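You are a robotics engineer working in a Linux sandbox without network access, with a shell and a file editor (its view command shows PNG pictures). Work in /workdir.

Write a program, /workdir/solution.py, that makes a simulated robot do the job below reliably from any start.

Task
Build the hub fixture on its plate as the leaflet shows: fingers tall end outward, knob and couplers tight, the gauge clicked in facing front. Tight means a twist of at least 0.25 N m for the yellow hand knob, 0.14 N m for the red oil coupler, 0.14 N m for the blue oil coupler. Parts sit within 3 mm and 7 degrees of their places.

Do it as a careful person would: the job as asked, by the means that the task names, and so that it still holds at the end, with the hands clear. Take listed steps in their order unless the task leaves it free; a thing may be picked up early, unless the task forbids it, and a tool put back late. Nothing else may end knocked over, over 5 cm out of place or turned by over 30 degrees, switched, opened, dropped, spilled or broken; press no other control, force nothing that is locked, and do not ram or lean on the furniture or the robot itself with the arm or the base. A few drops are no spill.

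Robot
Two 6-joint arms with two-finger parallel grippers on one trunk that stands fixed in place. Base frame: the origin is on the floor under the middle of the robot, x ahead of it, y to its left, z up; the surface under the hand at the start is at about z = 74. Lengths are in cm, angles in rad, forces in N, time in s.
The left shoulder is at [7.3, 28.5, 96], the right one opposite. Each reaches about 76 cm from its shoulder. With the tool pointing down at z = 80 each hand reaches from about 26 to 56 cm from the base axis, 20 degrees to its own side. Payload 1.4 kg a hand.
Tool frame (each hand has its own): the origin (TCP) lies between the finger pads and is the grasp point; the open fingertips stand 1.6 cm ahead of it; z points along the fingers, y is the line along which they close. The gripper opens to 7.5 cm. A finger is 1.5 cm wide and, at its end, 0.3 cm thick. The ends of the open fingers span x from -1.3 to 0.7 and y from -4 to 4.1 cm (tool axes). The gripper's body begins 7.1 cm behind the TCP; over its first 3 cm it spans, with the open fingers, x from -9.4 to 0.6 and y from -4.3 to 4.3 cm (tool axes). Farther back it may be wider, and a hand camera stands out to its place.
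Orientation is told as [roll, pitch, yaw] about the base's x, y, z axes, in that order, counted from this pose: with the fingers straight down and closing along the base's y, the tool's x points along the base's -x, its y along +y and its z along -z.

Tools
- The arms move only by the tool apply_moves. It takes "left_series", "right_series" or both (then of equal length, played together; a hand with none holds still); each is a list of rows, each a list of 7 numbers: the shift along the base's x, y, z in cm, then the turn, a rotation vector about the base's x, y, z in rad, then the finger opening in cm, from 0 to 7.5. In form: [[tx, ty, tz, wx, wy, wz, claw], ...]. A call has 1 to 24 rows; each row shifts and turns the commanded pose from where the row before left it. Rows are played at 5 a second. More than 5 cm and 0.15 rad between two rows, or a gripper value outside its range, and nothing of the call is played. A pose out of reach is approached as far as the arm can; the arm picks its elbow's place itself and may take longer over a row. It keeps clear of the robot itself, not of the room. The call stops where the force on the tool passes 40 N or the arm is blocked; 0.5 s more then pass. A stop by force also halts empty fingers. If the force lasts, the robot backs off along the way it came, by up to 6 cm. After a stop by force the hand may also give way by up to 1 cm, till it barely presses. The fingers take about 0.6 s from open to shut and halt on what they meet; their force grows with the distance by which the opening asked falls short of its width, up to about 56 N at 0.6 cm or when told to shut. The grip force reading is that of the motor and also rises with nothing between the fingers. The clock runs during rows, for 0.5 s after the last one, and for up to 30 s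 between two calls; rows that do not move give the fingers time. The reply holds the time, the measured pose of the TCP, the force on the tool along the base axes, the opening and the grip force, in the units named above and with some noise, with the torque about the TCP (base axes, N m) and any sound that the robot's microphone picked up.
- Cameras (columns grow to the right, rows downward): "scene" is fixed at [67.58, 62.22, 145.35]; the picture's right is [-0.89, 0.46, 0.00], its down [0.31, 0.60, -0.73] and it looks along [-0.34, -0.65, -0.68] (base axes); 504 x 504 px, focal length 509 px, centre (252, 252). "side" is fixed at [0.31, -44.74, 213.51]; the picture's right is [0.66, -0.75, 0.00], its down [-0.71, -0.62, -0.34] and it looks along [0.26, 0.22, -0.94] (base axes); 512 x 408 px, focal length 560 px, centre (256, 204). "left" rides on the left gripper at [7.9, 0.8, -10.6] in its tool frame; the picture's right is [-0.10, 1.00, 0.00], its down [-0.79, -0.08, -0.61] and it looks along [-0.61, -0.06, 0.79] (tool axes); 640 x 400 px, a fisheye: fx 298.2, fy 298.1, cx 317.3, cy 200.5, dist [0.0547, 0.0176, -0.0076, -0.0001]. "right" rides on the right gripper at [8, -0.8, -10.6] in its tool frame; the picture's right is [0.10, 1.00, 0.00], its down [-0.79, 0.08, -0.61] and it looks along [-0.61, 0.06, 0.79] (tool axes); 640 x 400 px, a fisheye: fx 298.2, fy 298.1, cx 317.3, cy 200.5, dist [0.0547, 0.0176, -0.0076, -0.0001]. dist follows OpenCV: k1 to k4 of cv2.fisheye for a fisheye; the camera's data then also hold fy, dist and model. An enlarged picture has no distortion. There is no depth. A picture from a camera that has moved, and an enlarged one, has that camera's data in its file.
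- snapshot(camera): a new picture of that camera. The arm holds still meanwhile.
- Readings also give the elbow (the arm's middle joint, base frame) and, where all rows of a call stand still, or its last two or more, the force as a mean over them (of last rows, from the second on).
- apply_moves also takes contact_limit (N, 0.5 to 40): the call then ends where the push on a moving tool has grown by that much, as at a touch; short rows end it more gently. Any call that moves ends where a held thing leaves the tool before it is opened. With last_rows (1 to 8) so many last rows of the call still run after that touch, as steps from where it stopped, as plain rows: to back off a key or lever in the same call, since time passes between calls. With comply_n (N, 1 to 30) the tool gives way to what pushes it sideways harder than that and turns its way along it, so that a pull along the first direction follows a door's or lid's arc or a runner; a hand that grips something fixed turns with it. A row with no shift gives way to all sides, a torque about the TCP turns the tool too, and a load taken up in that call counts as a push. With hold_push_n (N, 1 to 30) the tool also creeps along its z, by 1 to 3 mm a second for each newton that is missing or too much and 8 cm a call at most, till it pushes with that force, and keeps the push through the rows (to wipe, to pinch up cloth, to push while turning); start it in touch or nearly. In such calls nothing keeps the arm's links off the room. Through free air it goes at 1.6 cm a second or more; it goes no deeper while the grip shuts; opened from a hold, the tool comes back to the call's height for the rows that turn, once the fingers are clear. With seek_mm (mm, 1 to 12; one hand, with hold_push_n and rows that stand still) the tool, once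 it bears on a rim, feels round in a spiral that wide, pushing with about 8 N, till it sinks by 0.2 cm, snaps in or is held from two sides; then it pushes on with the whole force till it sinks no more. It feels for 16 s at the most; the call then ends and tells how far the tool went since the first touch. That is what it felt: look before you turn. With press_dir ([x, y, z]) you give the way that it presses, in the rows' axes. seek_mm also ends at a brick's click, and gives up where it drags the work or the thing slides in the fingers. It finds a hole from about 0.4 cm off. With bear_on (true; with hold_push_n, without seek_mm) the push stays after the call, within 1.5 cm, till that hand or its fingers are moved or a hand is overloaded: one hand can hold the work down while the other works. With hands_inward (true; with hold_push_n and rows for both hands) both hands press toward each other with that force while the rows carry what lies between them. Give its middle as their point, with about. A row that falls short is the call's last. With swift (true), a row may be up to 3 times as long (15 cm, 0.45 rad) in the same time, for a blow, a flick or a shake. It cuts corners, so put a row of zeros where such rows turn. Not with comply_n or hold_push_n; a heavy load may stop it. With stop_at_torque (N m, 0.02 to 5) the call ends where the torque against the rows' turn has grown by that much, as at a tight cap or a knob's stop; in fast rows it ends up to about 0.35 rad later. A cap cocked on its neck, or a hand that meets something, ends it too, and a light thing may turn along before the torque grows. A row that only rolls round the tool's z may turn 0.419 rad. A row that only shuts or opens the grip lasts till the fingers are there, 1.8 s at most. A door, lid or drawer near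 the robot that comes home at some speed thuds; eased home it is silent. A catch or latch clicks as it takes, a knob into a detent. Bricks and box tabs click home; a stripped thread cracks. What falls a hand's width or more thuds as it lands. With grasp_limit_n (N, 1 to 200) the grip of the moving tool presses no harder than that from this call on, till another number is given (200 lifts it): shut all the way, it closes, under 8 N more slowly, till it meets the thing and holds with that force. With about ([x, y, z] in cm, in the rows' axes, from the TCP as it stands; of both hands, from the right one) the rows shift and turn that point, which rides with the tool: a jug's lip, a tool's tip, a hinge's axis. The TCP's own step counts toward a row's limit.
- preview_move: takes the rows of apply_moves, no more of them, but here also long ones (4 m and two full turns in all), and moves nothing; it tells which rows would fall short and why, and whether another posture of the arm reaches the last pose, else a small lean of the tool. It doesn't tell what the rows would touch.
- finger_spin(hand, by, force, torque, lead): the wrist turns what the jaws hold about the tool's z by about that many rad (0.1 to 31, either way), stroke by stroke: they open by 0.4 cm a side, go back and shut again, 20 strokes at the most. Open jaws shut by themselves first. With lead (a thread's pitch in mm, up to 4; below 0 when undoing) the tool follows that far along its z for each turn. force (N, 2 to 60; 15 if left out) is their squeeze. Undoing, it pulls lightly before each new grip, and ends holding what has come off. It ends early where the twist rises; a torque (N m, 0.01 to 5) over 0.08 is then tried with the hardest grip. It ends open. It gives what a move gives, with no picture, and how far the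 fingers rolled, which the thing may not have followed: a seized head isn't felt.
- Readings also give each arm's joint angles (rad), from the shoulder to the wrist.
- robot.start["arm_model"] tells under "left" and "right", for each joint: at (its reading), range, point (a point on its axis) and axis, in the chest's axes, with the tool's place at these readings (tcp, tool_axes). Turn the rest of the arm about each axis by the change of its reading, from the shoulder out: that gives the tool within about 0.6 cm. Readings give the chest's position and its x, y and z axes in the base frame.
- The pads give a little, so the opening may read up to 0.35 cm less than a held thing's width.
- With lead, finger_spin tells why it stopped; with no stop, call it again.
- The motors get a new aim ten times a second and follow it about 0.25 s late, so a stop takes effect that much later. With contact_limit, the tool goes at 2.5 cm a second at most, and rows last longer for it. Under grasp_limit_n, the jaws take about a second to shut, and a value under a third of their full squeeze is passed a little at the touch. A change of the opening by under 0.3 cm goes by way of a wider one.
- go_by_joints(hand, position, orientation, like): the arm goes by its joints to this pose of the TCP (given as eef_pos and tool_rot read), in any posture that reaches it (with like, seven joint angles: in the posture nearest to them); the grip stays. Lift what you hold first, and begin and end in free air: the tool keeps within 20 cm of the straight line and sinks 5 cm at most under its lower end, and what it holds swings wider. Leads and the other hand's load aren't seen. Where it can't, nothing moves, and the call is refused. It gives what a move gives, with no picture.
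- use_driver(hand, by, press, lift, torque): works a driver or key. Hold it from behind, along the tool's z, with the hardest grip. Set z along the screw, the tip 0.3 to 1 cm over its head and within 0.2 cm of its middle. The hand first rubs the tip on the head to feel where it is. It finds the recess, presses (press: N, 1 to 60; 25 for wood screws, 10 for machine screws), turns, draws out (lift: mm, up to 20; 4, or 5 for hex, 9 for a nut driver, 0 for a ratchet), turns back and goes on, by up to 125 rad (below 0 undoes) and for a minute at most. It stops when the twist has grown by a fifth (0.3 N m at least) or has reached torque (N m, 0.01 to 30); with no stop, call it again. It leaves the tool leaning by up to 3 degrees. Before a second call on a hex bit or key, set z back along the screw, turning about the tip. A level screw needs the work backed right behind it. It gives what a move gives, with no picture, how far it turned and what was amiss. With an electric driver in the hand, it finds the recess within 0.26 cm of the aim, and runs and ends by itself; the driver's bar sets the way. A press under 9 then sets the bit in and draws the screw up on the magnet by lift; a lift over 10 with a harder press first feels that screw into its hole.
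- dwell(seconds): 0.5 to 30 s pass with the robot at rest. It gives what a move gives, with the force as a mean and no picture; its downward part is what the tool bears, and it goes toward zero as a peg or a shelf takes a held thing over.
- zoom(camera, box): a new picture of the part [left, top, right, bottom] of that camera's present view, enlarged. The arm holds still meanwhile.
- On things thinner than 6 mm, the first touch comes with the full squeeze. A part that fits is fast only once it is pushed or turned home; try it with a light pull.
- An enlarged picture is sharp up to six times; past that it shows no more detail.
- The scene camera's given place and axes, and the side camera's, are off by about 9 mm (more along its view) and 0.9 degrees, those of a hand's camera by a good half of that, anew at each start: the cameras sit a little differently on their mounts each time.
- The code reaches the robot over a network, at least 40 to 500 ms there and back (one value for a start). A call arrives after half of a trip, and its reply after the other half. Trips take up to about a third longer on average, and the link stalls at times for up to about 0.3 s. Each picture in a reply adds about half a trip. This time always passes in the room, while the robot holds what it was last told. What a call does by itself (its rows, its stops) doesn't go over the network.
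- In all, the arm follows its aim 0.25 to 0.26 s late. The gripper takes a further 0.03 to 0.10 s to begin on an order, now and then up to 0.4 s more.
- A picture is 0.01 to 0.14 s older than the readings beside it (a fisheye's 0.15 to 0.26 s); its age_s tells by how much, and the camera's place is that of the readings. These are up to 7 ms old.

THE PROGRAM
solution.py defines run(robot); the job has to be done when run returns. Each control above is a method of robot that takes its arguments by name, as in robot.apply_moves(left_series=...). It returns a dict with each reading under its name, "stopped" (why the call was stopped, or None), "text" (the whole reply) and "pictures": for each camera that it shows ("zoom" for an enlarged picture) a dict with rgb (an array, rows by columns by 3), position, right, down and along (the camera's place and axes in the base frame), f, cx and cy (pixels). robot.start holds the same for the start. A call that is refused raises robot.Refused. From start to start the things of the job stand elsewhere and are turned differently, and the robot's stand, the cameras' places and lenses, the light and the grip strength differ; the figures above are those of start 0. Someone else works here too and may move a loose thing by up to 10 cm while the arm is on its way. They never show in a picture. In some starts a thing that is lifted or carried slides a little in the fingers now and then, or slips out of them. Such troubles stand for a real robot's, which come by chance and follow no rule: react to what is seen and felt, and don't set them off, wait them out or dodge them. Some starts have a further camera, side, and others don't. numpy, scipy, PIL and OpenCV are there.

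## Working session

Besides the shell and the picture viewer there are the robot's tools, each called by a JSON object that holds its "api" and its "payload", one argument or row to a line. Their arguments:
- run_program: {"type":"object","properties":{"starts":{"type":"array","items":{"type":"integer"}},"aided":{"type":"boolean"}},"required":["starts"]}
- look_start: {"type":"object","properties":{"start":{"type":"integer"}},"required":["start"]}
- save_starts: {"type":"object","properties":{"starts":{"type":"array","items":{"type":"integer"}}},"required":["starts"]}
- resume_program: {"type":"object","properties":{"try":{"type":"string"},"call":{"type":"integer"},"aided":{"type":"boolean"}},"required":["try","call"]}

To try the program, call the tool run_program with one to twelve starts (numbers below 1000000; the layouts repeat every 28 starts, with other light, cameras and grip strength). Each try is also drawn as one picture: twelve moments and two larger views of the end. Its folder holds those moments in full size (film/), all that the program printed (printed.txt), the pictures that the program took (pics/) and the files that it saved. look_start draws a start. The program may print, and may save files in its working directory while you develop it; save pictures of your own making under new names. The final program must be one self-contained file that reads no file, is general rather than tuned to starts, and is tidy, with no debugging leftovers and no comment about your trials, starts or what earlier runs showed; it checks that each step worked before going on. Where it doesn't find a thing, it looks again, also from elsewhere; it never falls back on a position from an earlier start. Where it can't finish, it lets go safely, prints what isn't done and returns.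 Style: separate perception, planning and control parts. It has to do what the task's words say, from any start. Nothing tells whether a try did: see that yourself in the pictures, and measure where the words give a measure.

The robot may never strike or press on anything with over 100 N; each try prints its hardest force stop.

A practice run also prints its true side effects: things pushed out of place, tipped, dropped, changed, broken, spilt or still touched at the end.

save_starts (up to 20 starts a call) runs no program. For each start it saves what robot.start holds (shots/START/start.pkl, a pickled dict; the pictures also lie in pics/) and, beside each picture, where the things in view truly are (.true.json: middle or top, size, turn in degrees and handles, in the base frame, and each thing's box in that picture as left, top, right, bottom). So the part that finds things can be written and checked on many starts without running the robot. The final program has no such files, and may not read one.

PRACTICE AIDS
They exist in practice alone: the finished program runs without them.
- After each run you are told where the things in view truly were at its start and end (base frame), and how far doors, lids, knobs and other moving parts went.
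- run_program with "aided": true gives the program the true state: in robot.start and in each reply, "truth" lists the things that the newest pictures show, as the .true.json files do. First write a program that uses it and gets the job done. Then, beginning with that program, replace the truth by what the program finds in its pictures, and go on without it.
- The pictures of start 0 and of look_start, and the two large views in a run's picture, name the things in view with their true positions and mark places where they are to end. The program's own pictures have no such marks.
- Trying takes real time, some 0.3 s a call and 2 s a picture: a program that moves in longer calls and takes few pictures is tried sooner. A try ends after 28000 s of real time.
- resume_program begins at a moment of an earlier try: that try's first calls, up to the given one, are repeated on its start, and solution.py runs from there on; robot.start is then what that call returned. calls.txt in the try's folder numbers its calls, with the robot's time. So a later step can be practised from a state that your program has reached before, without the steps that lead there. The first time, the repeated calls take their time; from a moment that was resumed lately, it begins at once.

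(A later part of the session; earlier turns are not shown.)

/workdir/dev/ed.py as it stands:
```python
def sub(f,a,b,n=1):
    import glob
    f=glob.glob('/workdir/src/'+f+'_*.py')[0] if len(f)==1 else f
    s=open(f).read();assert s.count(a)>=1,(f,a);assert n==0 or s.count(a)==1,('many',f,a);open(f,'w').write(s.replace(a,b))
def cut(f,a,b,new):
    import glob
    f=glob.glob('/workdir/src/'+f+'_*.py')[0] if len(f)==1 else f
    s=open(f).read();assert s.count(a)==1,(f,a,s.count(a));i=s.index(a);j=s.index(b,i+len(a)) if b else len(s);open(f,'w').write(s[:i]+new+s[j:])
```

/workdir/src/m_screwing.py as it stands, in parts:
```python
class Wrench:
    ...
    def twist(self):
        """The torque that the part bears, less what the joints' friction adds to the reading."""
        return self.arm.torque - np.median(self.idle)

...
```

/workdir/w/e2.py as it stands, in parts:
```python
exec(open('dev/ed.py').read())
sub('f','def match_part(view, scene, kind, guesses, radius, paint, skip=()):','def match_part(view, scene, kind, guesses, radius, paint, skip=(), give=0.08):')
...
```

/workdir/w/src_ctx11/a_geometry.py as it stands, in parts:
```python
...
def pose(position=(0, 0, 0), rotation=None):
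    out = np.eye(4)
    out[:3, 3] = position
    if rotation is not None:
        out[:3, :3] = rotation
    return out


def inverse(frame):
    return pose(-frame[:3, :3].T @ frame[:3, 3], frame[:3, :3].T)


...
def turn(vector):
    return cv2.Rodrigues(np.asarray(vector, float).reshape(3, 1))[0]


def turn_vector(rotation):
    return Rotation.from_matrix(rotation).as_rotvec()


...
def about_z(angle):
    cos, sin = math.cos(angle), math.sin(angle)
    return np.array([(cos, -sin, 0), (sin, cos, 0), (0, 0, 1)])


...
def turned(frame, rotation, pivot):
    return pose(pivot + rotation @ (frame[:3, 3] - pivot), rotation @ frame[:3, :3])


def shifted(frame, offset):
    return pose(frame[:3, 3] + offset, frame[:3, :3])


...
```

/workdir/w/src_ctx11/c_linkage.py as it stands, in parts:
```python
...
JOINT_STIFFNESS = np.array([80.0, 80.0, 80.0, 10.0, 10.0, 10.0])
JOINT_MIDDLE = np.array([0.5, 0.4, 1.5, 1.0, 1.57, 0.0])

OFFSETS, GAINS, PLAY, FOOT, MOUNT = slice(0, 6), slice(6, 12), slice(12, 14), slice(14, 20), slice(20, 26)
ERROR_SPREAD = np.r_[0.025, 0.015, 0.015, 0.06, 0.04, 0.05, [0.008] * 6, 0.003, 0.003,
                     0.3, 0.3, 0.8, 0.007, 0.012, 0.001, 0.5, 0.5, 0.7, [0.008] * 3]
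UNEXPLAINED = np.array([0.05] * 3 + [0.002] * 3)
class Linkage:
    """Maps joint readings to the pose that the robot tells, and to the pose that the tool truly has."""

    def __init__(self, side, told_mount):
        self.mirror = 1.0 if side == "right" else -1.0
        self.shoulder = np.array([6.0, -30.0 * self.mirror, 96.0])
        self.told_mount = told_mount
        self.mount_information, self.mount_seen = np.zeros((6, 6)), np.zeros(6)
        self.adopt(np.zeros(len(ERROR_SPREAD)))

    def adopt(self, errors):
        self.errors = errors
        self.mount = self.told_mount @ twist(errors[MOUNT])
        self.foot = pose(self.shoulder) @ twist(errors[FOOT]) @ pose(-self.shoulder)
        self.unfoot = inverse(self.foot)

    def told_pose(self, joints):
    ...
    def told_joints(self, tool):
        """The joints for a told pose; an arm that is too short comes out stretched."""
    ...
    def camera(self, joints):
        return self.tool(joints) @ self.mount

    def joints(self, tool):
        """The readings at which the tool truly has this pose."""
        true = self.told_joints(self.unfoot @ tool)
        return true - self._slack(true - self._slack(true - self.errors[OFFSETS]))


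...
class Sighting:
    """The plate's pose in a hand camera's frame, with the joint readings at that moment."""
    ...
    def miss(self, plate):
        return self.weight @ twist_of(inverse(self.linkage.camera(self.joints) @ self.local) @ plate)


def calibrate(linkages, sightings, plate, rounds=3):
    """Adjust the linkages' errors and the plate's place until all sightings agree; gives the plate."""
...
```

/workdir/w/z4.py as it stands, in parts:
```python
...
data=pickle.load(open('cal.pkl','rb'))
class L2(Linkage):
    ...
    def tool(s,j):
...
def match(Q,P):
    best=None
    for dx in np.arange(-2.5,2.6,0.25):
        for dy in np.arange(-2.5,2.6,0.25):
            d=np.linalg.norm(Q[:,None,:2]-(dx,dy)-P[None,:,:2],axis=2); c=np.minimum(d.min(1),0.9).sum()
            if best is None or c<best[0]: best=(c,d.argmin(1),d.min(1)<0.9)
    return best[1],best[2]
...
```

```bash
cd /workdir; cp -r src w/src_ctx12; python - <<'E'
exec(open('dev/ed.py').read())
sub('c','JOINT_MIDDLE = np.array([0.5, 0.4, 1.5, 1.0, 1.57, 0.0])','JOINT_MIDDLE = np.array([0.03, 0.55, 1.63, 0.96, 1.57, 0.05])')
sub('c','''ERROR_SPREAD = np.r_[0.025, 0.015, 0.015, 0.06, 0.04, 0.05, [0.008] * 6, 0.003, 0.003,
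                     0.3, 0.3, 0.8, 0.007, 0.012, 0.001, 0.5, 0.5, 0.7, [0.008] * 3]''',
'''ERROR_SPREAD = np.r_[0.015, 0.01, 0.015, 0.06, 0.04, 0.05, [0.008] * 6, 0.003, 0.003,
                     0.2, 0.2, 0.2, 0.005, 0.008, 0.001, 0.5, 0.5, 0.7, [0.008] * 3]''')
sub('c','''    """Maps joint readings to the pose that the robot tells, and to the pose that the tool truly has."""
''','''    """Maps joint readings to the pose that the robot tells, and to the pose that the tool truly has.

    However crooked the wrist is, the readings are trimmed so that the TCP is about right in the middle of its range.
    """
''')
sub('c','''        self.foot = pose(self.shoulder) @ twist(errors[FOOT]) @ pose(-self.shoulder)
''','''        self.trim = (self.told_pose(JOINT_MIDDLE) - self.told_pose(JOINT_MIDDLE + errors[OFFSETS]))[:3, 3]
        self.foot = turned(pose(self.trim + errors[FOOT][:3]), turn(errors[FOOT][3:]), self.told_pose(JOINT_MIDDLE)[:3, 3])
''')
E
cd w; cat > z7.py <<'E'
import sys
exec(open('z4.py').read().split("if __name__")[0])
rows=[]
for run in list(data)[int(sys.argv[1])::2]:
    D=data[run]; Ls={}
    for m,(tm,mi,ms,e) in D['A'].items():
        L=Linkage('right' if m>0 else 'left',tm); L.mount_information,L.mount_seen=mi,ms; Ls[m]=L
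    S=[]
    for m,j,loc,w in D['S']:
        x=Sighting.__new__(Sighting); x.linkage,x.joints,x.local,x.weight=Ls[m],j,loc,w; S.append(x)
    pl=calibrate([Ls[1],Ls[-1]],S,D['plate'],6)
    Q=np.array([(Ls[m].camera(j)@loc)[:3,3] for m,j,loc,was,call in D['R']]); idx,ok=match(Q,D['P'])
    W=np.array([was for m,j,loc,was,call in D['R']])
    e=(Q-D['P'][idx])[ok,:2]; mm=np.median(e,axis=0); e0=(W-D['P'][idx])[ok,:2]; m0=np.median(e0,axis=0)
    chi=np.array([(x.miss(pl)**2).sum() for x in S])
    f=lambda e,m:np.percentile(np.linalg.norm(e-m,axis=1),[50,85])
    print(run,'off',mm,'sd',f(e,mm),'was',f(e0,m0),'chi',np.median(chi).round(1),'z',np.median(Q[ok,2]-74).round(2),np.std(Q[ok,2]).round(2),np.std(W[ok,2]).round(2),
      [(round(c),round(x.joints[2]-0.24,2),round(x.linkage.told_joints(shifted(x.linkage.told_pose(x.joints),x.linkage.trim))[2]-0.24,2)) for c,x in zip(chi,S) if c>18 or x.linkage.told_joints(shifted(x.linkage.told_pose(x.joints),x.linkage.trim))[2]<0.55],flush=True)
E
(timeout 550 python z7.py 0 > z4a.txt &  timeout 550 python z7.py 1 > z4b.txt; wait); cat z4a.txt z4b.txt | sed 's/np.float64//g'
```

```text
041_start33 off [ 0.096 -0.003] sd [0.163 0.259] was [0.93  1.623] chi 4.1 z -0.02 0.06 0.04 [(4, (0.39), (0.15)), (18, (0.4), (0.18)), (1, (0.41), (0.23)), (26, (0.48), (0.72)), (66, (0.36), (0.72)), (433, (0.35), (0.65))]
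041_start50 off [0.102 0.12 ] sd [0.253 0.35 ] was [0.216 0.303] chi 2.6 z 0.01 0.03 0.02 []
041_start60 off [0.062 0.072] sd [0.166 0.277] was [0.278 0.315] chi 2.3 z -0.04 0.04 0.02 []
041_start63 off [ 0.018 -0.053] sd [0.219 0.311] was [0.289 0.357] chi 4.5 z -0.05 0.05 0.04 [(1, (0.37), (0.22)), (1, (0.34), (0.2))]
041_start69 off [0.163 0.094] sd [0.253 0.465] was [0.571 0.98 ] chi 6.2 z -0.06 0.05 0.02 [(10, (0.34), (0.23)), (47, (0.35), (0.24)), (27, (0.33), (0.6))]
041_start75 off [0.076 0.06 ] sd [0.228 0.521] was [0.406 0.569] chi 2.8 z -0.07 0.04 0.03 [(21, (0.84), (0.96)), (78, (0.33), (0.6))]
044_start61 off [-0.002  0.088] sd [0.187 0.421] was [0.602 1.85 ] chi 5.9 z -0.03 0.04 0.04 [(1, (0.39), (0.23)), (7, (0.35), (0.13)), (99, (0.41), (0.68)), (20, (0.52), (0.74)), (2487, (0.52), (0.82)), (942, (0.34), (0.64))]
044_start90 off [ 0.017 -0.212] sd [0.151 0.446] was [0.483 0.956] chi 3.6 z -0.01 0.03 0.02 [(5, (0.4), (0.22)), (6, (0.39), (0.29))]
046_start100 off [0.27  0.134] sd [0.315 0.441] was [0.293 0.422] chi 5.1 z -0.0 0.07 0.06 [(793, (1.2), (1.18))]
046_start105 off [0.079 0.031] sd [0.146 0.316] was [0.185 0.331] chi 3.6 z -0.03 0.04 0.03 [(26, (0.36), (0.47)), (27, (0.46), (0.62))]
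046_start89 off [0.145 0.096] sd [0.159 0.222] was [0.804 1.921] chi 3.9 z -0.02 0.04 0.04 [(3, (0.44), (0.24)), (22, (0.51), (0.36)), (1, (0.4), (0.16)), (21, (1.14), (1.27)), (154, (0.32), (0.69)), (18, (0.56), (0.82))]
047_start113 off [0.226 0.133] sd [0.3   0.443] was [0.19  0.314] chi 4.1 z -0.04 0.14 0.13 []
047_start115 off [ 0.319 -0.034] sd [0.18  0.318] was [0.17  0.271] chi 3.4 z -0.06 0.12 0.12 [(20, (0.38), (0.21)), (21, (0.45), (0.32))]
047_start122 off [ 0.272 -0.004] sd [0.249 0.415] was [0.327 0.483] chi 2.5 z -0.02 0.19 0.19 [(20, (0.42), (0.43)), (27, (0.49), (0.51))]
047_start126 off [ 0.107 -0.13 ] sd [0.18  0.315] was [0.376 0.609] chi 3.3 z -0.14 0.11 0.11 [(4, (0.46), (0.0)), (17, (0.46), (0.28))]
047_start133 off [0.207 0.113] sd [0.142 0.303] was [0.181 0.32 ] chi 2.9 z -0.14 0.07 0.07 []
047_start139 off [-0.067 -0.007] sd [0.192 0.357] was [0.206 0.312] chi 3.7 z -0.07 0.11 0.11 [(21, (0.71), (0.74)), (18, (0.58), (0.57))]
041_start49 off [0.207 0.035] sd [0.217 0.488] was [0.222 0.428] chi 2.7 z -0.05 0.03 0.03 []
041_start57 off [0.133 0.249] sd [0.222 0.342] was [0.24  0.495] chi 2.4 z 0.01 0.03 0.03 []
041_start62 off [-0.083 -0.019] sd [0.03  0.066] was [0.03  0.063] chi 2.7 z 0.06 0.02 0.02 []
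041_start65 off [ 0.17  -0.112] sd [0.224 0.401] was [0.578 0.816] chi 4.6 z -0.02 0.07 0.05 [(14, (0.4), (0.17)), (32, (0.4), (0.03))]
041_start72 off [0.27  0.061] sd [0.399 0.497] was [0.303 0.412] chi 2.6 z -0.01 0.03 0.03 []
041_start81 off [ 0.049 -0.003] sd [0.231 0.479] was [0.698 1.279] chi 5.7 z -0.01 0.06 0.06 []
044_start77 off [0.087 0.042] sd [0.163 0.407] was [0.124 0.463] chi 1.7 z -0.03 0.04 0.03 []
044_start97 off [0.045 0.077] sd [0.16  0.233] was [0.423 1.048] chi 2.9 z -0.03 0.03 0.03 [(24, (0.44), (0.34)), (58, (0.38), (0.28))]
046_start103 off [0.093 0.024] sd [0.322 0.423] was [0.33  0.571] chi 3.2 z -0.04 0.06 0.05 [(3213, (0.34), (0.61)), (588, (0.48), (0.69))]
046_start106 off [0.091 0.075] sd [0.175 0.3  ] was [0.154 0.245] chi 3.1 z 0.0 0.03 0.03 []
046_start93 off [ 0.15  -0.071] sd [0.215 0.313] was [0.426 0.681] chi 2.5 z -0.03 0.07 0.05 [(233, (1.15), (1.09)), (25, (0.62), (0.51)), (3, (0.41), (0.11)), (2, (0.43), (0.18))]
047_start114 off [0.266 0.086] sd [0.217 0.268] was [0.182 0.281] chi 3.5 z -0.09 0.1 0.1 [(1, (0.48), (0.3))]
047_start119 off [0.073 0.03 ] sd [0.216 0.323] was [0.258 0.359] chi 3.8 z -0.11 0.17 0.16 []
047_start123 off [0.357 0.045] sd [0.387 0.457] was [0.2   0.393] chi 4.1 z -0.07 0.12 0.12 [(25, (0.58), (0.54)), (4, (0.34), (0.24))]
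047_start131 off [0.151 0.047] sd [0.218 0.446] was [0.447 0.578] chi 4.0 z -0.1 0.15 0.14 [(20, (0.41), (0.49))]
047_start136 off [0.222 0.081] sd [0.239 0.284] was [0.393 0.491] chi 2.9 z -0.01 0.12 0.12 [(23, (0.32), (0.44))]
```

```bash
cd /workdir/w; cat > z8.py <<'E'
import sys
exec(open('z4.py').read().split("if __name__")[0])
rows=[]
for run in list(data)[int(sys.argv[1])::2]:
    D=data[run]; Ls={}
    for m,(tm,mi,ms,e) in D['A'].items():
        L=Linkage('right' if m>0 else 'left',tm); L.mount_information,L.mount_seen=mi,ms; Ls[m]=L
    S=[]
    for m,j,loc,w in D['S']:
        x=Sighting.__new__(Sighting); x.linkage,x.joints,x.local,x.weight=Ls[m],j,loc,w; S.append(x)
    pl=calibrate([Ls[1],Ls[-1]],[x for x in S if x.joints[2]>0.24+0.6],D['plate'],6)
    for x in S:
        L=x.linkage; j=x.joints
        if j[2]<0.24+0.75:
            true=pl@inverse(x.local)@inverse(L.mount); mod=L.tool(j)
            Rh=about_z(L.mirror*j[0]); ang=j[1]+(j[2]-0.24)/2; u=Rh@np.array([np.sin(ang),0,np.cos(ang)]); v=Rh@np.array([np.cos(ang),0,-np.sin(ang)])
            rot=turn_vector(true[:3,:3]@mod[:3,:3].T)@Rh
            d=(true-mod)[:3,3]
            rows.append((run,L.mirror,j[2]-0.24,L.trim@u,L.trim@v,d@u,d@v,d@Rh[:,1],*rot,(x.miss(pl)**2).sum()))
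pickle.dump(rows,open(f'res{sys.argv[1]}.pkl','wb'))
E
(timeout 550 python z8.py 0 &  timeout 550 python z8.py 1; wait); python - <<'E'
import pickle,numpy as np
R=pickle.load(open('/workdir/w/res0.pkl','rb'))+pickle.load(open('/workdir/w/res1.pkl','rb'))
R=[r for r in R if abs(r[3])>0.6]
for r in sorted(R,key=lambda r:(np.sign(r[3]),r[2])): print(r[0],int(r[1]),'fold %.2f trim u %.2f v %.2f | du %.2f dv %.2f dy %.2f | rot %.3f %.3f %.3f chi %.0f'%r[2:])
E
```

```text
041_start49 1 fold 0.29 trim u -0.73 v -0.54 | du -0.13 dv -0.09 dy -0.24 | rot -0.001 -0.001 -0.002 chi 30
046_start89 -1 fold 0.32 trim u -2.08 v -0.85 | du -0.97 dv -0.15 dy 0.26 | rot -0.005 -0.016 -0.002 chi 267
044_start77 -1 fold 0.33 trim u -1.21 v -0.52 | du -0.11 dv -0.04 dy 0.11 | rot 0.008 0.003 0.000 chi 31
041_start75 -1 fold 0.33 trim u -1.56 v -1.03 | du 0.21 dv -0.46 dy -0.13 | rot 0.002 -0.016 0.002 chi 177
041_start69 -1 fold 0.33 trim u -1.18 v -0.36 | du -0.46 dv -0.13 dy -0.03 | rot 0.004 -0.006 -0.001 chi 70
044_start97 -1 fold 0.34 trim u -0.86 v -0.57 | du -0.11 dv 0.06 dy 0.23 | rot 0.001 0.001 0.007 chi 42
047_start131 -1 fold 0.34 trim u -1.59 v -0.69 | du -0.51 dv -0.08 dy 0.01 | rot 0.003 -0.002 0.003 chi 73
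044_start61 -1 fold 0.34 trim u -1.90 v -1.13 | du 0.67 dv -0.61 dy -0.16 | rot -0.002 -0.038 -0.004 chi 959
046_start103 -1 fold 0.34 trim u -1.48 v -0.68 | du 1.50 dv -1.56 dy -0.13 | rot 0.009 -0.056 0.005 chi 2992
041_start49 -1 fold 0.35 trim u -0.70 v -0.73 | du -0.02 dv -0.07 dy 0.13 | rot -0.003 0.001 -0.001 chi 4
041_start33 -1 fold 0.35 trim u -1.80 v -1.20 | du 0.34 dv -0.47 dy -0.21 | rot -0.001 -0.028 -0.002 chi 431
047_start133 1 fold 0.36 trim u -0.64 v -0.48 | du -0.05 dv -0.01 dy -0.18 | rot -0.004 0.004 -0.005 chi 34
047_start133 -1 fold 0.36 trim u -0.75 v -0.49 | du 0.01 dv 0.03 dy 0.18 | rot 0.003 -0.002 0.007 chi 28
041_start33 -1 fold 0.36 trim u -2.33 v -1.00 | du -0.93 dv -0.17 dy -0.03 | rot -0.003 -0.005 -0.001 chi 281
047_start133 -1 fold 0.37 trim u -0.81 v -0.72 | du 0.09 dv -0.00 dy 0.26 | rot -0.004 0.001 0.001 chi 15
044_start77 -1 fold 0.37 trim u -0.65 v -0.65 | du 0.09 dv -0.02 dy 0.23 | rot -0.004 -0.002 -0.000 chi 12
041_start49 1 fold 0.38 trim u -0.72 v -0.50 | du -0.01 dv -0.14 dy -0.20 | rot -0.001 -0.000 -0.002 chi 24
041_start69 -1 fold 0.38 trim u -0.89 v -0.58 | du -0.11 dv -0.06 dy -0.11 | rot -0.003 -0.004 -0.002 chi 14
041_start49 1 fold 0.39 trim u -0.71 v -0.48 | du -0.07 dv -0.17 dy -0.12 | rot 0.001 0.000 0.000 chi 14
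047_start133 -1 fold 0.40 trim u -0.69 v -0.50 | du 0.04 dv 0.10 dy 0.17 | rot 0.005 0.001 0.007 chi 30
044_start97 -1 fold 0.40 trim u -0.93 v -0.52 | du -0.12 dv 0.04 dy 0.09 | rot 0.002 -0.000 0.005 chi 17
041_start60 1 fold 0.40 trim u -0.77 v -0.38 | du 0.26 dv -0.14 dy -0.02 | rot 0.003 -0.003 0.004 chi 32
044_start61 -1 fold 0.41 trim u -1.85 v -1.20 | du -0.01 dv -0.16 dy -0.27 | rot -0.005 -0.013 -0.006 chi 107
041_start49 1 fold 0.42 trim u -0.67 v -0.49 | du -0.04 dv -0.11 dy 0.18 | rot 0.001 -0.003 0.003 chi 23
046_start105 -1 fold 0.42 trim u -0.60 v -0.62 | du 0.08 dv -0.07 dy 0.15 | rot -0.002 -0.002 0.001 chi 13
041_start33 -1 fold 0.42 trim u -1.56 v -0.74 | du -0.17 dv 0.00 dy -0.24 | rot -0.001 -0.002 -0.005 chi 34
041_start69 -1 fold 0.42 trim u -0.86 v -0.41 | du -0.14 dv -0.03 dy 0.07 | rot -0.000 -0.003 0.002 chi 9
044_start77 -1 fold 0.42 trim u -0.71 v -0.61 | du 0.04 dv -0.04 dy 0.01 | rot 0.001 -0.004 -0.004 chi 9
046_start103 1 fold 0.43 trim u -0.72 v -0.24 | du 0.16 dv -0.09 dy -0.20 | rot 0.004 -0.004 0.004 chi 25
041_start60 1 fold 0.44 trim u -0.70 v -0.37 | du 0.07 dv -0.04 dy -0.11 | rot -0.001 -0.008 -0.012 chi 52
041_start60 1 fold 0.44 trim u -0.73 v -0.43 | du 0.06 dv -0.09 dy 0.04 | rot -0.001 0.002 -0.001 chi 3
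044_start97 -1 fold 0.45 trim u -0.75 v -0.44 | du -0.02 dv -0.02 dy 0.09 | rot -0.000 0.003 0.001 chi 6
044_start77 1 fold 0.46 trim u -0.67 v -0.58 | du -0.09 dv -0.10 dy 0.20 | rot -0.002 0.002 0.003 chi 27
041_start49 -1 fold 0.46 trim u -0.60 v -0.43 | du 0.17 dv -0.05 dy -0.09 | rot -0.003 0.004 -0.002 chi 15
041_start60 1 fold 0.46 trim u -0.74 v -0.40 | du -0.02 dv -0.09 dy -0.18 | rot 0.003 -0.003 0.000 chi 11
046_start105 -1 fold 0.46 trim u -0.92 v -0.57 | du 0.12 dv -0.01 dy 0.24 | rot 0.001 -0.004 0.007 chi 45
041_start49 -1 fold 0.47 trim u -1.22 v -0.50 | du -0.09 dv -0.17 dy 0.05 | rot 0.007 -0.003 0.006 chi 19
047_start113 -1 fold 0.48 trim u -0.65 v -0.35 | du -0.07 dv 0.16 dy 0.11 | rot 0.003 -0.004 0.001 chi 14
046_start103 -1 fold 0.48 trim u -1.45 v -0.76 | du -0.90 dv 0.44 dy 0.02 | rot 0.005 0.020 0.005 chi 682
041_start33 -1 fold 0.48 trim u -1.76 v -1.23 | du -0.18 dv -0.09 dy -0.22 | rot -0.002 -0.007 -0.004 chi 36
041_start69 -1 fold 0.48 trim u -0.69 v -0.34 | du 0.19 dv -0.03 dy -0.10 | rot -0.000 -0.005 0.002 chi 29
041_start75 1 fold 0.49 trim u -0.70 v -0.36 | du 0.12 dv -0.09 dy -0.16 | rot -0.004 -0.005 0.001 chi 28
041_start75 -1 fold 0.49 trim u -1.40 v -1.08 | du -0.20 dv 0.01 dy -0.15 | rot 0.001 -0.001 -0.002 chi 19
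046_start89 -1 fold 0.49 trim u -1.51 v -0.73 | du -0.09 dv -0.03 dy 0.21 | rot 0.007 -0.005 0.011 chi 63
047_start133 1 fold 0.50 trim u -0.72 v -0.48 | du 0.03 dv 0.03 dy 0.03 | rot -0.005 0.003 -0.001 chi 8
046_start103 -1 fold 0.50 trim u -1.26 v -0.76 | du -0.15 dv -0.01 dy -0.16 | rot 0.002 -0.001 -0.001 chi 12
041_start49 1 fold 0.50 trim u -0.79 v -0.49 | du -0.05 dv -0.13 dy -0.05 | rot -0.002 -0.001 0.002 chi 6
047_start131 -1 fold 0.50 trim u -1.45 v -0.83 | du -0.17 dv -0.04 dy -0.05 | rot 0.000 0.001 -0.000 chi 14
044_start61 -1 fold 0.51 trim u -1.67 v -0.69 | du 0.13 dv 0.02 dy -0.11 | rot -0.008 0.002 -0.006 chi 35
046_start89 -1 fold 0.52 trim u -1.65 v -0.90 | du -0.15 dv -0.01 dy 0.09 | rot -0.001 -0.001 0.001 chi 9
044_start77 1 fold 0.52 trim u -0.67 v -0.61 | du -0.04 dv -0.02 dy 0.15 | rot 0.000 0.003 0.003 chi 16
047_start113 -1 fold 0.52 trim u -0.65 v -0.37 | du -0.05 dv 0.29 dy 0.01 | rot 0.003 -0.002 0.000 chi 21
044_start61 -1 fold 0.52 trim u -2.42 v -0.77 | du -2.06 dv 0.81 dy -0.08 | rot -0.004 0.045 -0.003 chi 2657
044_start61 -1 fold 0.52 trim u -1.81 v -0.85 | du -0.21 dv 0.07 dy -0.00 | rot 0.002 0.003 0.003 chi 29
041_start81 1 fold 0.52 trim u -1.02 v -0.50 | du -0.07 dv -0.01 dy 0.31 | rot -0.005 -0.001 0.004 chi 24
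046_start105 -1 fold 0.53 trim u -1.19 v -0.50 | du 0.10 dv -0.15 dy -0.11 | rot -0.006 0.002 -0.009 chi 39
041_start75 -1 fold 0.55 trim u -1.38 v -1.11 | du -0.13 dv -0.06 dy -0.15 | rot -0.002 -0.004 -0.002 chi 21
044_start97 -1 fold 0.55 trim u -1.12 v -0.63 | du -0.07 dv -0.03 dy 0.02 | rot -0.001 -0.001 -0.001 chi 1
041_start33 -1 fold 0.55 trim u -1.68 v -0.90 | du -0.13 dv -0.01 dy 0.01 | rot 0.000 -0.002 0.002 chi 6
041_start69 -1 fold 0.55 trim u -0.83 v -0.65 | du 0.02 dv -0.05 dy 0.16 | rot -0.002 -0.000 0.002 chi 8
047_start131 -1 fold 0.55 trim u -1.44 v -0.78 | du -0.11 dv 0.03 dy -0.10 | rot 0.002 -0.001 0.000 chi 5
046_start89 -1 fold 0.56 trim u -1.90 v -1.01 | du -0.22 dv -0.05 dy 0.25 | rot 0.005 -0.004 0.009 chi 43
046_start105 1 fold 0.57 trim u -0.71 v -0.52 | du 0.14 dv -0.12 dy 0.26 | rot 0.006 0.002 0.008 chi 71
047_start133 1 fold 0.57 trim u -0.72 v -0.51 | du 0.06 dv 0.12 dy -0.05 | rot -0.005 0.005 -0.002 chi 24
047_start133 -1 fold 0.59 trim u -1.12 v -0.65 | du 0.04 dv 0.01 dy 0.03 | rot -0.002 0.003 -0.001 chi 1
044_start97 -1 fold 0.60 trim u -0.89 v -0.76 | du 0.05 dv -0.05 dy 0.22 | rot -0.003 0.002 0.003 chi 14
047_start131 -1 fold 0.60 trim u -1.42 v -0.81 | du -0.07 dv -0.01 dy -0.12 | rot -0.001 -0.002 -0.001 chi 9
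041_start69 -1 fold 0.61 trim u -1.04 v -0.51 | du 0.02 dv -0.01 dy 0.01 | rot 0.001 0.000 0.001 chi 0
047_start136 1 fold 0.61 trim u -0.92 v -0.45 | du -0.11 dv -0.03 dy -0.19 | rot 0.007 -0.005 -0.001 chi 4
041_start81 1 fold 0.61 trim u -1.18 v -0.48 | du 0.07 dv 0.07 dy 0.09 | rot -0.005 0.006 0.000 chi 4
041_start33 -1 fold 0.61 trim u -2.08 v -1.11 | du -0.07 dv -0.08 dy 0.12 | rot -0.001 -0.002 0.004 chi 4
041_start60 1 fold 0.62 trim u -0.69 v -0.39 | du -0.04 dv -0.01 dy 0.05 | rot -0.002 -0.001 0.001 chi 1
044_start77 -1 fold 0.62 trim u -0.96 v -0.61 | du 0.02 dv 0.00 dy 0.01 | rot -0.000 0.001 0.001 chi 0
041_start75 -1 fold 0.63 trim u -1.42 v -0.89 | du -0.05 dv 0.02 dy -0.17 | rot 0.001 -0.002 -0.004 chi 15
041_start49 -1 fold 0.64 trim u -0.75 v -0.54 | du -0.01 dv 0.03 dy 0.02 | rot -0.001 0.001 0.001 chi 1
044_start61 -1 fold 0.64 trim u -2.15 v -1.05 | du -0.13 dv 0.00 dy 0.12 | rot -0.004 -0.005 0.003 chi 5
047_start136 1 fold 0.64 trim u -1.22 v -0.46 | du 0.02 dv 0.09 dy -0.07 | rot -0.001 0.002 0.001 chi 3
041_start60 1 fold 0.65 trim u -0.68 v -0.49 | du 0.03 dv -0.07 dy -0.11 | rot 0.000 0.001 -0.005 chi 14
047_start136 1 fold 0.65 trim u -1.00 v -0.43 | du 0.08 dv 0.01 dy 0.20 | rot -0.001 0.003 0.003 chi 16
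047_start131 -1 fold 0.68 trim u -1.41 v -0.58 | du -0.04 dv 0.00 dy -0.16 | rot 0.001 -0.001 -0.003 chi 11
041_start81 1 fold 0.70 trim u -0.95 v -0.51 | du -0.05 dv 0.01 dy -0.20 | rot 0.008 -0.003 -0.003 chi 5
041_start75 -1 fold 0.70 trim u -1.41 v -0.90 | du 0.01 dv 0.02 dy 0.11 | rot -0.000 -0.001 0.000 chi 4
046_start103 -1 fold 0.70 trim u -1.27 v -0.83 | du -0.09 dv -0.04 dy -0.15 | rot -0.000 -0.003 -0.000 chi 11
041_start49 -1 fold 0.71 trim u -0.74 v -0.55 | du -0.00 dv -0.03 dy 0.02 | rot -0.001 -0.001 -0.000 chi 1
041_start69 -1 fold 0.71 trim u -0.88 v -0.44 | du -0.04 dv 0.02 dy 0.10 | rot -0.001 -0.001 0.002 chi 6
046_start105 -1 fold 0.72 trim u -0.63 v -0.45 | du 0.00 dv 0.01 dy 0.09 | rot -0.001 0.000 0.002 chi 4
047_start133 -1 fold 0.73 trim u -0.82 v -0.52 | du 0.01 dv 0.02 dy -0.05 | rot 0.002 -0.001 0.001 chi 1
044_start97 -1 fold 0.73 trim u -0.95 v -0.55 | du 0.01 dv 0.06 dy -0.05 | rot 0.003 0.000 0.001 chi 1
046_start89 -1 fold 0.74 trim u -1.51 v -1.30 | du -0.04 dv 0.02 dy 0.13 | rot -0.002 -0.001 0.001 chi 4
047_start131 -1 fold 0.75 trim u -1.40 v -0.58 | du 0.00 dv 0.00 dy 0.09 | rot 0.001 -0.001 0.001 chi 4
044_start61 1 fold 0.35 trim u 0.97 v 0.52 | du -0.32 dv -0.02 dy 0.21 | rot -0.008 -0.006 0.011 chi 58
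047_start115 -1 fold 0.38 trim u 0.65 v 0.34 | du -0.04 dv -0.11 dy -0.22 | rot -0.002 -0.003 -0.004 chi 34
044_start97 1 fold 0.38 trim u 0.60 v -0.03 | du -0.15 dv 0.10 dy 0.50 | rot 0.002 -0.002 0.008 chi 141
041_start33 1 fold 0.39 trim u 0.92 v 0.34 | du -0.07 dv -0.10 dy 0.07 | rot -0.000 0.001 0.003 chi 11
044_start61 1 fold 0.39 trim u 0.95 v 0.57 | du -0.09 dv -0.01 dy 0.11 | rot -0.002 0.002 -0.001 chi 8
044_start90 -1 fold 0.40 trim u 0.65 v 0.37 | du -0.06 dv -0.08 dy 0.22 | rot 0.003 -0.006 0.003 chi 30
046_start89 1 fold 0.40 trim u 0.97 v 0.47 | du 0.03 dv -0.09 dy 0.26 | rot 0.006 -0.006 0.008 chi 61
041_start65 -1 fold 0.40 trim u 1.02 v 0.29 | du -0.03 dv -0.16 dy -0.32 | rot 0.001 -0.006 -0.006 chi 63
041_start33 1 fold 0.40 trim u 0.90 v 0.34 | du -0.08 dv -0.16 dy 0.24 | rot -0.002 -0.000 0.002 chi 26
041_start65 -1 fold 0.40 trim u 1.13 v 0.35 | du -0.02 dv -0.21 dy 0.24 | rot 0.002 -0.001 0.003 chi 31
046_start93 -1 fold 0.41 trim u 1.06 v 0.52 | du -0.07 dv -0.17 dy 0.00 | rot 0.003 -0.002 0.002 chi 10
041_start33 1 fold 0.41 trim u 0.91 v 0.30 | du -0.13 dv -0.03 dy -0.01 | rot -0.002 0.001 -0.003 chi 8
046_start93 -1 fold 0.43 trim u 1.05 v 0.55 | du -0.09 dv -0.14 dy -0.07 | rot 0.004 -0.001 0.003 chi 7
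046_start89 1 fold 0.44 trim u 0.97 v 0.49 | du -0.07 dv -0.06 dy 0.09 | rot -0.003 0.002 -0.001 chi 7
044_start97 1 fold 0.44 trim u 0.61 v -0.06 | du -0.00 dv -0.04 dy -0.10 | rot -0.003 0.003 0.001 chi 7
047_start115 -1 fold 0.45 trim u 0.66 v 0.35 | du -0.01 dv -0.04 dy 0.21 | rot 0.001 -0.002 0.005 chi 26
047_start126 -1 fold 0.46 trim u 1.29 v 0.59 | du -0.16 dv 0.00 dy 0.05 | rot 0.008 -0.004 -0.003 chi 27
047_start126 -1 fold 0.46 trim u 0.79 v 0.60 | du 0.08 dv -0.07 dy -0.14 | rot -0.001 -0.003 -0.006 chi 28
044_start97 1 fold 0.46 trim u 0.62 v -0.05 | du -0.02 dv -0.01 dy 0.21 | rot -0.004 0.002 0.005 chi 23
046_start93 -1 fold 0.48 trim u 0.77 v 0.49 | du 0.09 dv 0.10 dy 0.11 | rot -0.003 -0.001 0.001 chi 9
047_start114 1 fold 0.48 trim u 0.92 v 0.78 | du -0.02 dv -0.06 dy -0.00 | rot -0.000 -0.005 0.001 chi 2
044_start61 1 fold 0.49 trim u 0.94 v 0.48 | du -0.09 dv 0.02 dy -0.02 | rot -0.004 -0.006 -0.011 chi 27
047_start119 -1 fold 0.49 trim u 0.69 v 0.21 | du -0.04 dv -0.01 dy 0.00 | rot 0.000 -0.001 0.002 chi 1
047_start119 -1 fold 0.49 trim u 0.73 v 0.26 | du 0.06 dv 0.03 dy 0.02 | rot 0.002 0.008 0.000 chi 8
041_start65 -1 fold 0.50 trim u 1.02 v 0.31 | du 0.00 dv -0.13 dy -0.26 | rot 0.001 -0.004 -0.005 chi 44
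046_start89 1 fold 0.51 trim u 0.94 v 0.48 | du -0.03 dv -0.04 dy 0.29 | rot -0.003 0.001 0.004 chi 31
047_start126 -1 fold 0.51 trim u 0.77 v 0.68 | du 0.28 dv -0.12 dy 0.15 | rot 0.001 0.003 0.003 chi 30
047_start126 -1 fold 0.51 trim u 0.79 v 0.61 | du 0.12 dv -0.08 dy 0.18 | rot -0.002 -0.000 -0.001 chi 13
044_start61 1 fold 0.53 trim u 0.93 v 0.57 | du -0.06 dv -0.08 dy 0.25 | rot -0.000 0.003 0.004 chi 33
046_start89 1 fold 0.53 trim u 0.93 v 0.40 | du 0.01 dv -0.07 dy -0.21 | rot -0.010 -0.010 -0.010 chi 96
044_start97 1 fold 0.54 trim u 0.61 v -0.06 | du -0.08 dv 0.04 dy 0.10 | rot 0.003 -0.003 0.004 chi 16
047_start126 -1 fold 0.54 trim u 0.67 v 0.45 | du 0.07 dv -0.07 dy 0.02 | rot 0.001 -0.001 -0.003 chi 7
047_start123 1 fold 0.55 trim u 0.92 v 0.42 | du -0.00 dv 0.03 dy -0.19 | rot 0.002 -0.001 -0.005 chi 12
041_start33 1 fold 0.56 trim u 0.92 v 0.32 | du 0.01 dv -0.11 dy -0.14 | rot 0.003 -0.000 -0.001 chi 10
041_start65 -1 fold 0.57 trim u 1.01 v 0.32 | du -0.01 dv -0.13 dy -0.01 | rot 0.000 -0.005 -0.002 chi 12
044_start97 1 fold 0.57 trim u 0.62 v -0.02 | du -0.05 dv 0.05 dy 0.24 | rot -0.003 0.004 0.005 chi 39
041_start65 -1 fold 0.57 trim u 1.13 v 0.41 | du 0.02 dv -0.09 dy -0.13 | rot 0.001 0.002 -0.001 chi 9
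044_start97 1 fold 0.60 trim u 0.61 v -0.07 | du -0.04 dv 0.09 dy 0.07 | rot 0.001 0.001 0.003 chi 9
047_start115 -1 fold 0.60 trim u 0.65 v 0.36 | du -0.07 dv 0.06 dy -0.06 | rot -0.000 0.000 -0.003 chi 7
041_start62 -1 fold 0.61 trim u 0.62 v 0.39 | du -0.03 dv -0.08 dy -0.07 | rot 0.005 -0.003 -0.001 chi 3
046_start93 -1 fold 0.62 trim u 0.89 v 0.48 | du 0.02 dv 0.10 dy -0.15 | rot -0.001 0.000 -0.003 chi 18
047_start114 1 fold 0.62 trim u 0.87 v 0.84 | du -0.06 dv 0.04 dy -0.01 | rot -0.001 -0.001 0.001 chi 1
047_start115 -1 fold 0.62 trim u 0.65 v 0.37 | du -0.00 dv -0.06 dy -0.02 | rot 0.001 -0.000 -0.004 chi 3
046_start93 -1 fold 0.63 trim u 1.05 v 0.60 | du -0.05 dv -0.07 dy -0.06 | rot 0.002 -0.002 0.002 chi 2
047_start114 1 fold 0.63 trim u 0.76 v 0.72 | du 0.02 dv 0.04 dy -0.03 | rot -0.003 -0.001 -0.004 chi 6
046_start100 1 fold 0.63 trim u 0.97 v 0.24 | du -0.02 dv -0.02 dy -0.11 | rot 0.001 0.000 -0.004 chi 6
047_start119 -1 fold 0.64 trim u 0.64 v 0.20 | du -0.02 dv -0.01 dy 0.15 | rot 0.001 0.001 0.004 chi 11
047_start126 -1 fold 0.65 trim u 1.18 v 0.58 | du 0.00 dv -0.05 dy -0.03 | rot 0.003 -0.001 -0.001 chi 1
041_start33 1 fold 0.66 trim u 0.90 v 0.27 | du 0.01 dv 0.00 dy -0.00 | rot -0.000 0.000 -0.001 chi 0
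046_start89 1 fold 0.66 trim u 0.96 v 0.46 | du 0.00 dv -0.03 dy -0.07 | rot 0.002 0.001 -0.001 chi 2
044_start61 1 fold 0.67 trim u 0.95 v 0.55 | du 0.04 dv -0.05 dy -0.11 | rot 0.001 -0.000 -0.002 chi 7
046_start100 1 fold 0.67 trim u 0.98 v 0.30 | du -0.03 dv 0.00 dy 0.07 | rot -0.001 -0.003 0.003 chi 3
047_start123 1 fold 0.68 trim u 1.14 v 0.57 | du 0.07 dv 0.16 dy 0.03 | rot 0.000 0.002 0.001 chi 6
047_start115 -1 fold 0.68 trim u 0.68 v 0.26 | du -0.04 dv 0.08 dy 0.02 | rot 0.001 0.000 -0.001 chi 3
047_start123 1 fold 0.69 trim u 0.91 v 0.49 | du -0.05 dv 0.10 dy 0.01 | rot 0.003 0.002 -0.000 chi 5
046_start93 -1 fold 0.69 trim u 0.96 v 0.49 | du -0.05 dv 0.04 dy -0.07 | rot 0.001 0.000 -0.001 chi 4
041_start65 -1 fold 0.69 trim u 1.12 v 0.45 | du 0.05 dv -0.00 dy -0.12 | rot 0.001 0.001 0.001 chi 3
046_start93 -1 fold 0.70 trim u 0.87 v 0.48 | du 0.08 dv -0.04 dy 0.18 | rot -0.002 -0.001 -0.001 chi 12
047_start123 1 fold 0.70 trim u 0.99 v 0.47 | du 0.03 dv -0.04 dy 0.17 | rot -0.003 0.000 0.002 chi 7
041_start33 1 fold 0.72 trim u 0.87 v 0.44 | du 0.05 dv -0.08 dy -0.10 | rot -0.000 0.003 -0.005 chi 11
```

```bash
cd /workdir/w; cat > z9.py <<'E'
import sys
exec(open('z4.py').read().split("if __name__")[0])
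variants={'now':ERROR_SPREAD.copy(),
 'tight':np.r_[0.01,0.005,0.01,0.06,0.04,0.05,[0.005]*6,0.002,0.002,0.15,0.15,0.15,0.004,0.006,0.001,0.35,0.35,0.6,[0.006]*3],
 'tighter':np.r_[0.007,0.005,0.008,0.06,0.04,0.05,0.005,[0.003]*5,0.002,0.002,0.1,0.1,0.1,0.003,0.004,0.001,0.3,0.3,0.6,[0.005]*3]}
for name in list(variants)[int(sys.argv[1])::2]:
  ERROR_SPREAD=variants[name]; E=[];C=[]
  for run in data:
    D=data[run]; Ls={}
    for m,(tm,mi,ms,e) in D['A'].items():
        L=Linkage('right' if m>0 else 'left',tm); L.mount_information,L.mount_seen=mi,ms; Ls[m]=L
    S=[]
    for m,j,loc,w in D['S']:
        x=Sighting.__new__(Sighting); x.linkage,x.joints,x.local,x.weight=Ls[m],j,loc,w; S.append(x)
    pl=calibrate([Ls[1],Ls[-1]],S,D['plate'],5)
    Q=np.array([(Ls[m].camera(j)@loc)[:3,3] for m,j,loc,was,call in D['R']]); idx,ok=match(Q,D['P'])
    e=(Q-D['P'][idx])[ok,:2]; mm=np.median(e,axis=0)
    E.append([*mm,*np.percentile(np.linalg.norm(e-mm,axis=1),[50,85]),np.median([(x.miss(pl)**2).sum() for x in S]),np.std(Q[ok,2])])
    C+=[Ls[1].errors,Ls[-1].errors]
  print(name,np.mean(E,0),np.std(E,0)[:2]); print(np.mean(C,0)); print(np.std(C,0),flush=True)
E
(timeout 550 python z9.py 0 > z4a.txt &  timeout 550 python z9.py 1 > z4b.txt; wait); cat z4a.txt z4b.txt
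```

```text
now [0.133 0.035 0.216 0.361 3.555 0.072] [0.104 0.086]
[ 0.003  0.002  0.    -0.007 -0.    -0.008 -0.007  0.003  0.    -0.003  0.    -0.    -0.001 -0.001  0.    -0.     0.009 -0.001 -0.003 -0.    -0.021  0.003  0.166  0.001  0.001 -0.   ]
[0.007 0.003 0.007 0.041 0.029 0.042 0.003 0.002 0.003 0.003 0.003 0.001 0.002 0.002 0.029 0.062 0.066 0.003 0.004 0.    0.291 0.276 0.618 0.005 0.005 0.004]
tighter [0.133 0.035 0.216 0.361 3.555 0.072] [0.104 0.086]
[ 0.003  0.002  0.    -0.007 -0.    -0.008 -0.007  0.003  0.    -0.003  0.    -0.    -0.001 -0.001  0.    -0.     0.009 -0.001 -0.003 -0.    -0.021  0.003  0.166  0.001  0.001 -0.   ]
[0.007 0.003 0.007 0.041 0.029 0.042 0.003 0.002 0.003 0.003 0.003 0.001 0.002 0.002 0.029 0.062 0.066 0.003 0.004 0.    0.291 0.276 0.618 0.005 0.005 0.004]
tight [0.133 0.035 0.216 0.361 3.555 0.072] [0.104 0.086]
[ 0.003  0.002  0.    -0.007 -0.    -0.008 -0.007  0.003  0.    -0.003  0.    -0.    -0.001 -0.001  0.    -0.     0.009 -0.001 -0.003 -0.    -0.021  0.003  0.166  0.001  0.001 -0.   ]
[0.007 0.003 0.007 0.041 0.029 0.042 0.003 0.002 0.003 0.003 0.003 0.001 0.002 0.002 0.029 0.062 0.066 0.003 0.004 0.    0.291 0.276 0.618 0.005 0.005 0.004]
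```

```bash
cd /workdir/w; sed -i 's/  ERROR_SPREAD=variants\[name\];/  import lib; lib.ERROR_SPREAD=variants[name];/' z9.py; (timeout 550 python z9.py 0 > z4a.txt &  timeout 550 python z9.py 1 > z4b.txt; wait); cat z4a.txt z4b.txt
```

```text
now [0.133 0.035 0.216 0.361 3.555 0.072] [0.104 0.086]
[ 0.003  0.002  0.    -0.007 -0.    -0.008 -0.007  0.003  0.    -0.003  0.    -0.    -0.001 -0.001  0.    -0.     0.009 -0.001 -0.003 -0.    -0.021  0.003  0.166  0.001  0.001 -0.   ]
[0.007 0.003 0.007 0.041 0.029 0.042 0.003 0.002 0.003 0.003 0.003 0.001 0.002 0.002 0.029 0.062 0.066 0.003 0.004 0.    0.291 0.276 0.618 0.005 0.005 0.004]
tighter [0.142 0.004 0.211 0.362 4.358 0.09 ] [0.101 0.098]
[ 0.001  0.001  0.002 -0.009  0.001 -0.009 -0.005  0.002 -0.    -0.002  0.    -0.    -0.001 -0.    -0.    -0.    -0.011 -0.    -0.002 -0.    -0.016  0.001  0.165  0.001  0.001  0.   ]
[0.006 0.002 0.004 0.043 0.028 0.043 0.002 0.001 0.002 0.002 0.001 0.001 0.001 0.001 0.028 0.037 0.046 0.003 0.002 0.    0.289 0.273 0.616 0.005 0.004 0.004]
tight [0.135 0.013 0.208 0.362 3.982 0.079] [0.104 0.091]
[ 0.001  0.001  0.002 -0.007  0.    -0.008 -0.005  0.003 -0.    -0.003  0.    -0.    -0.    -0.     0.    -0.    -0.    -0.    -0.003 -0.    -0.017  0.002  0.166  0.001  0.001  0.   ]
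[0.007 0.001 0.005 0.043 0.029 0.043 0.002 0.002 0.002 0.002 0.002 0.001 0.001 0.001 0.033 0.048 0.057 0.003 0.003 0.    0.289 0.274 0.616 0.005 0.005 0.004]
```

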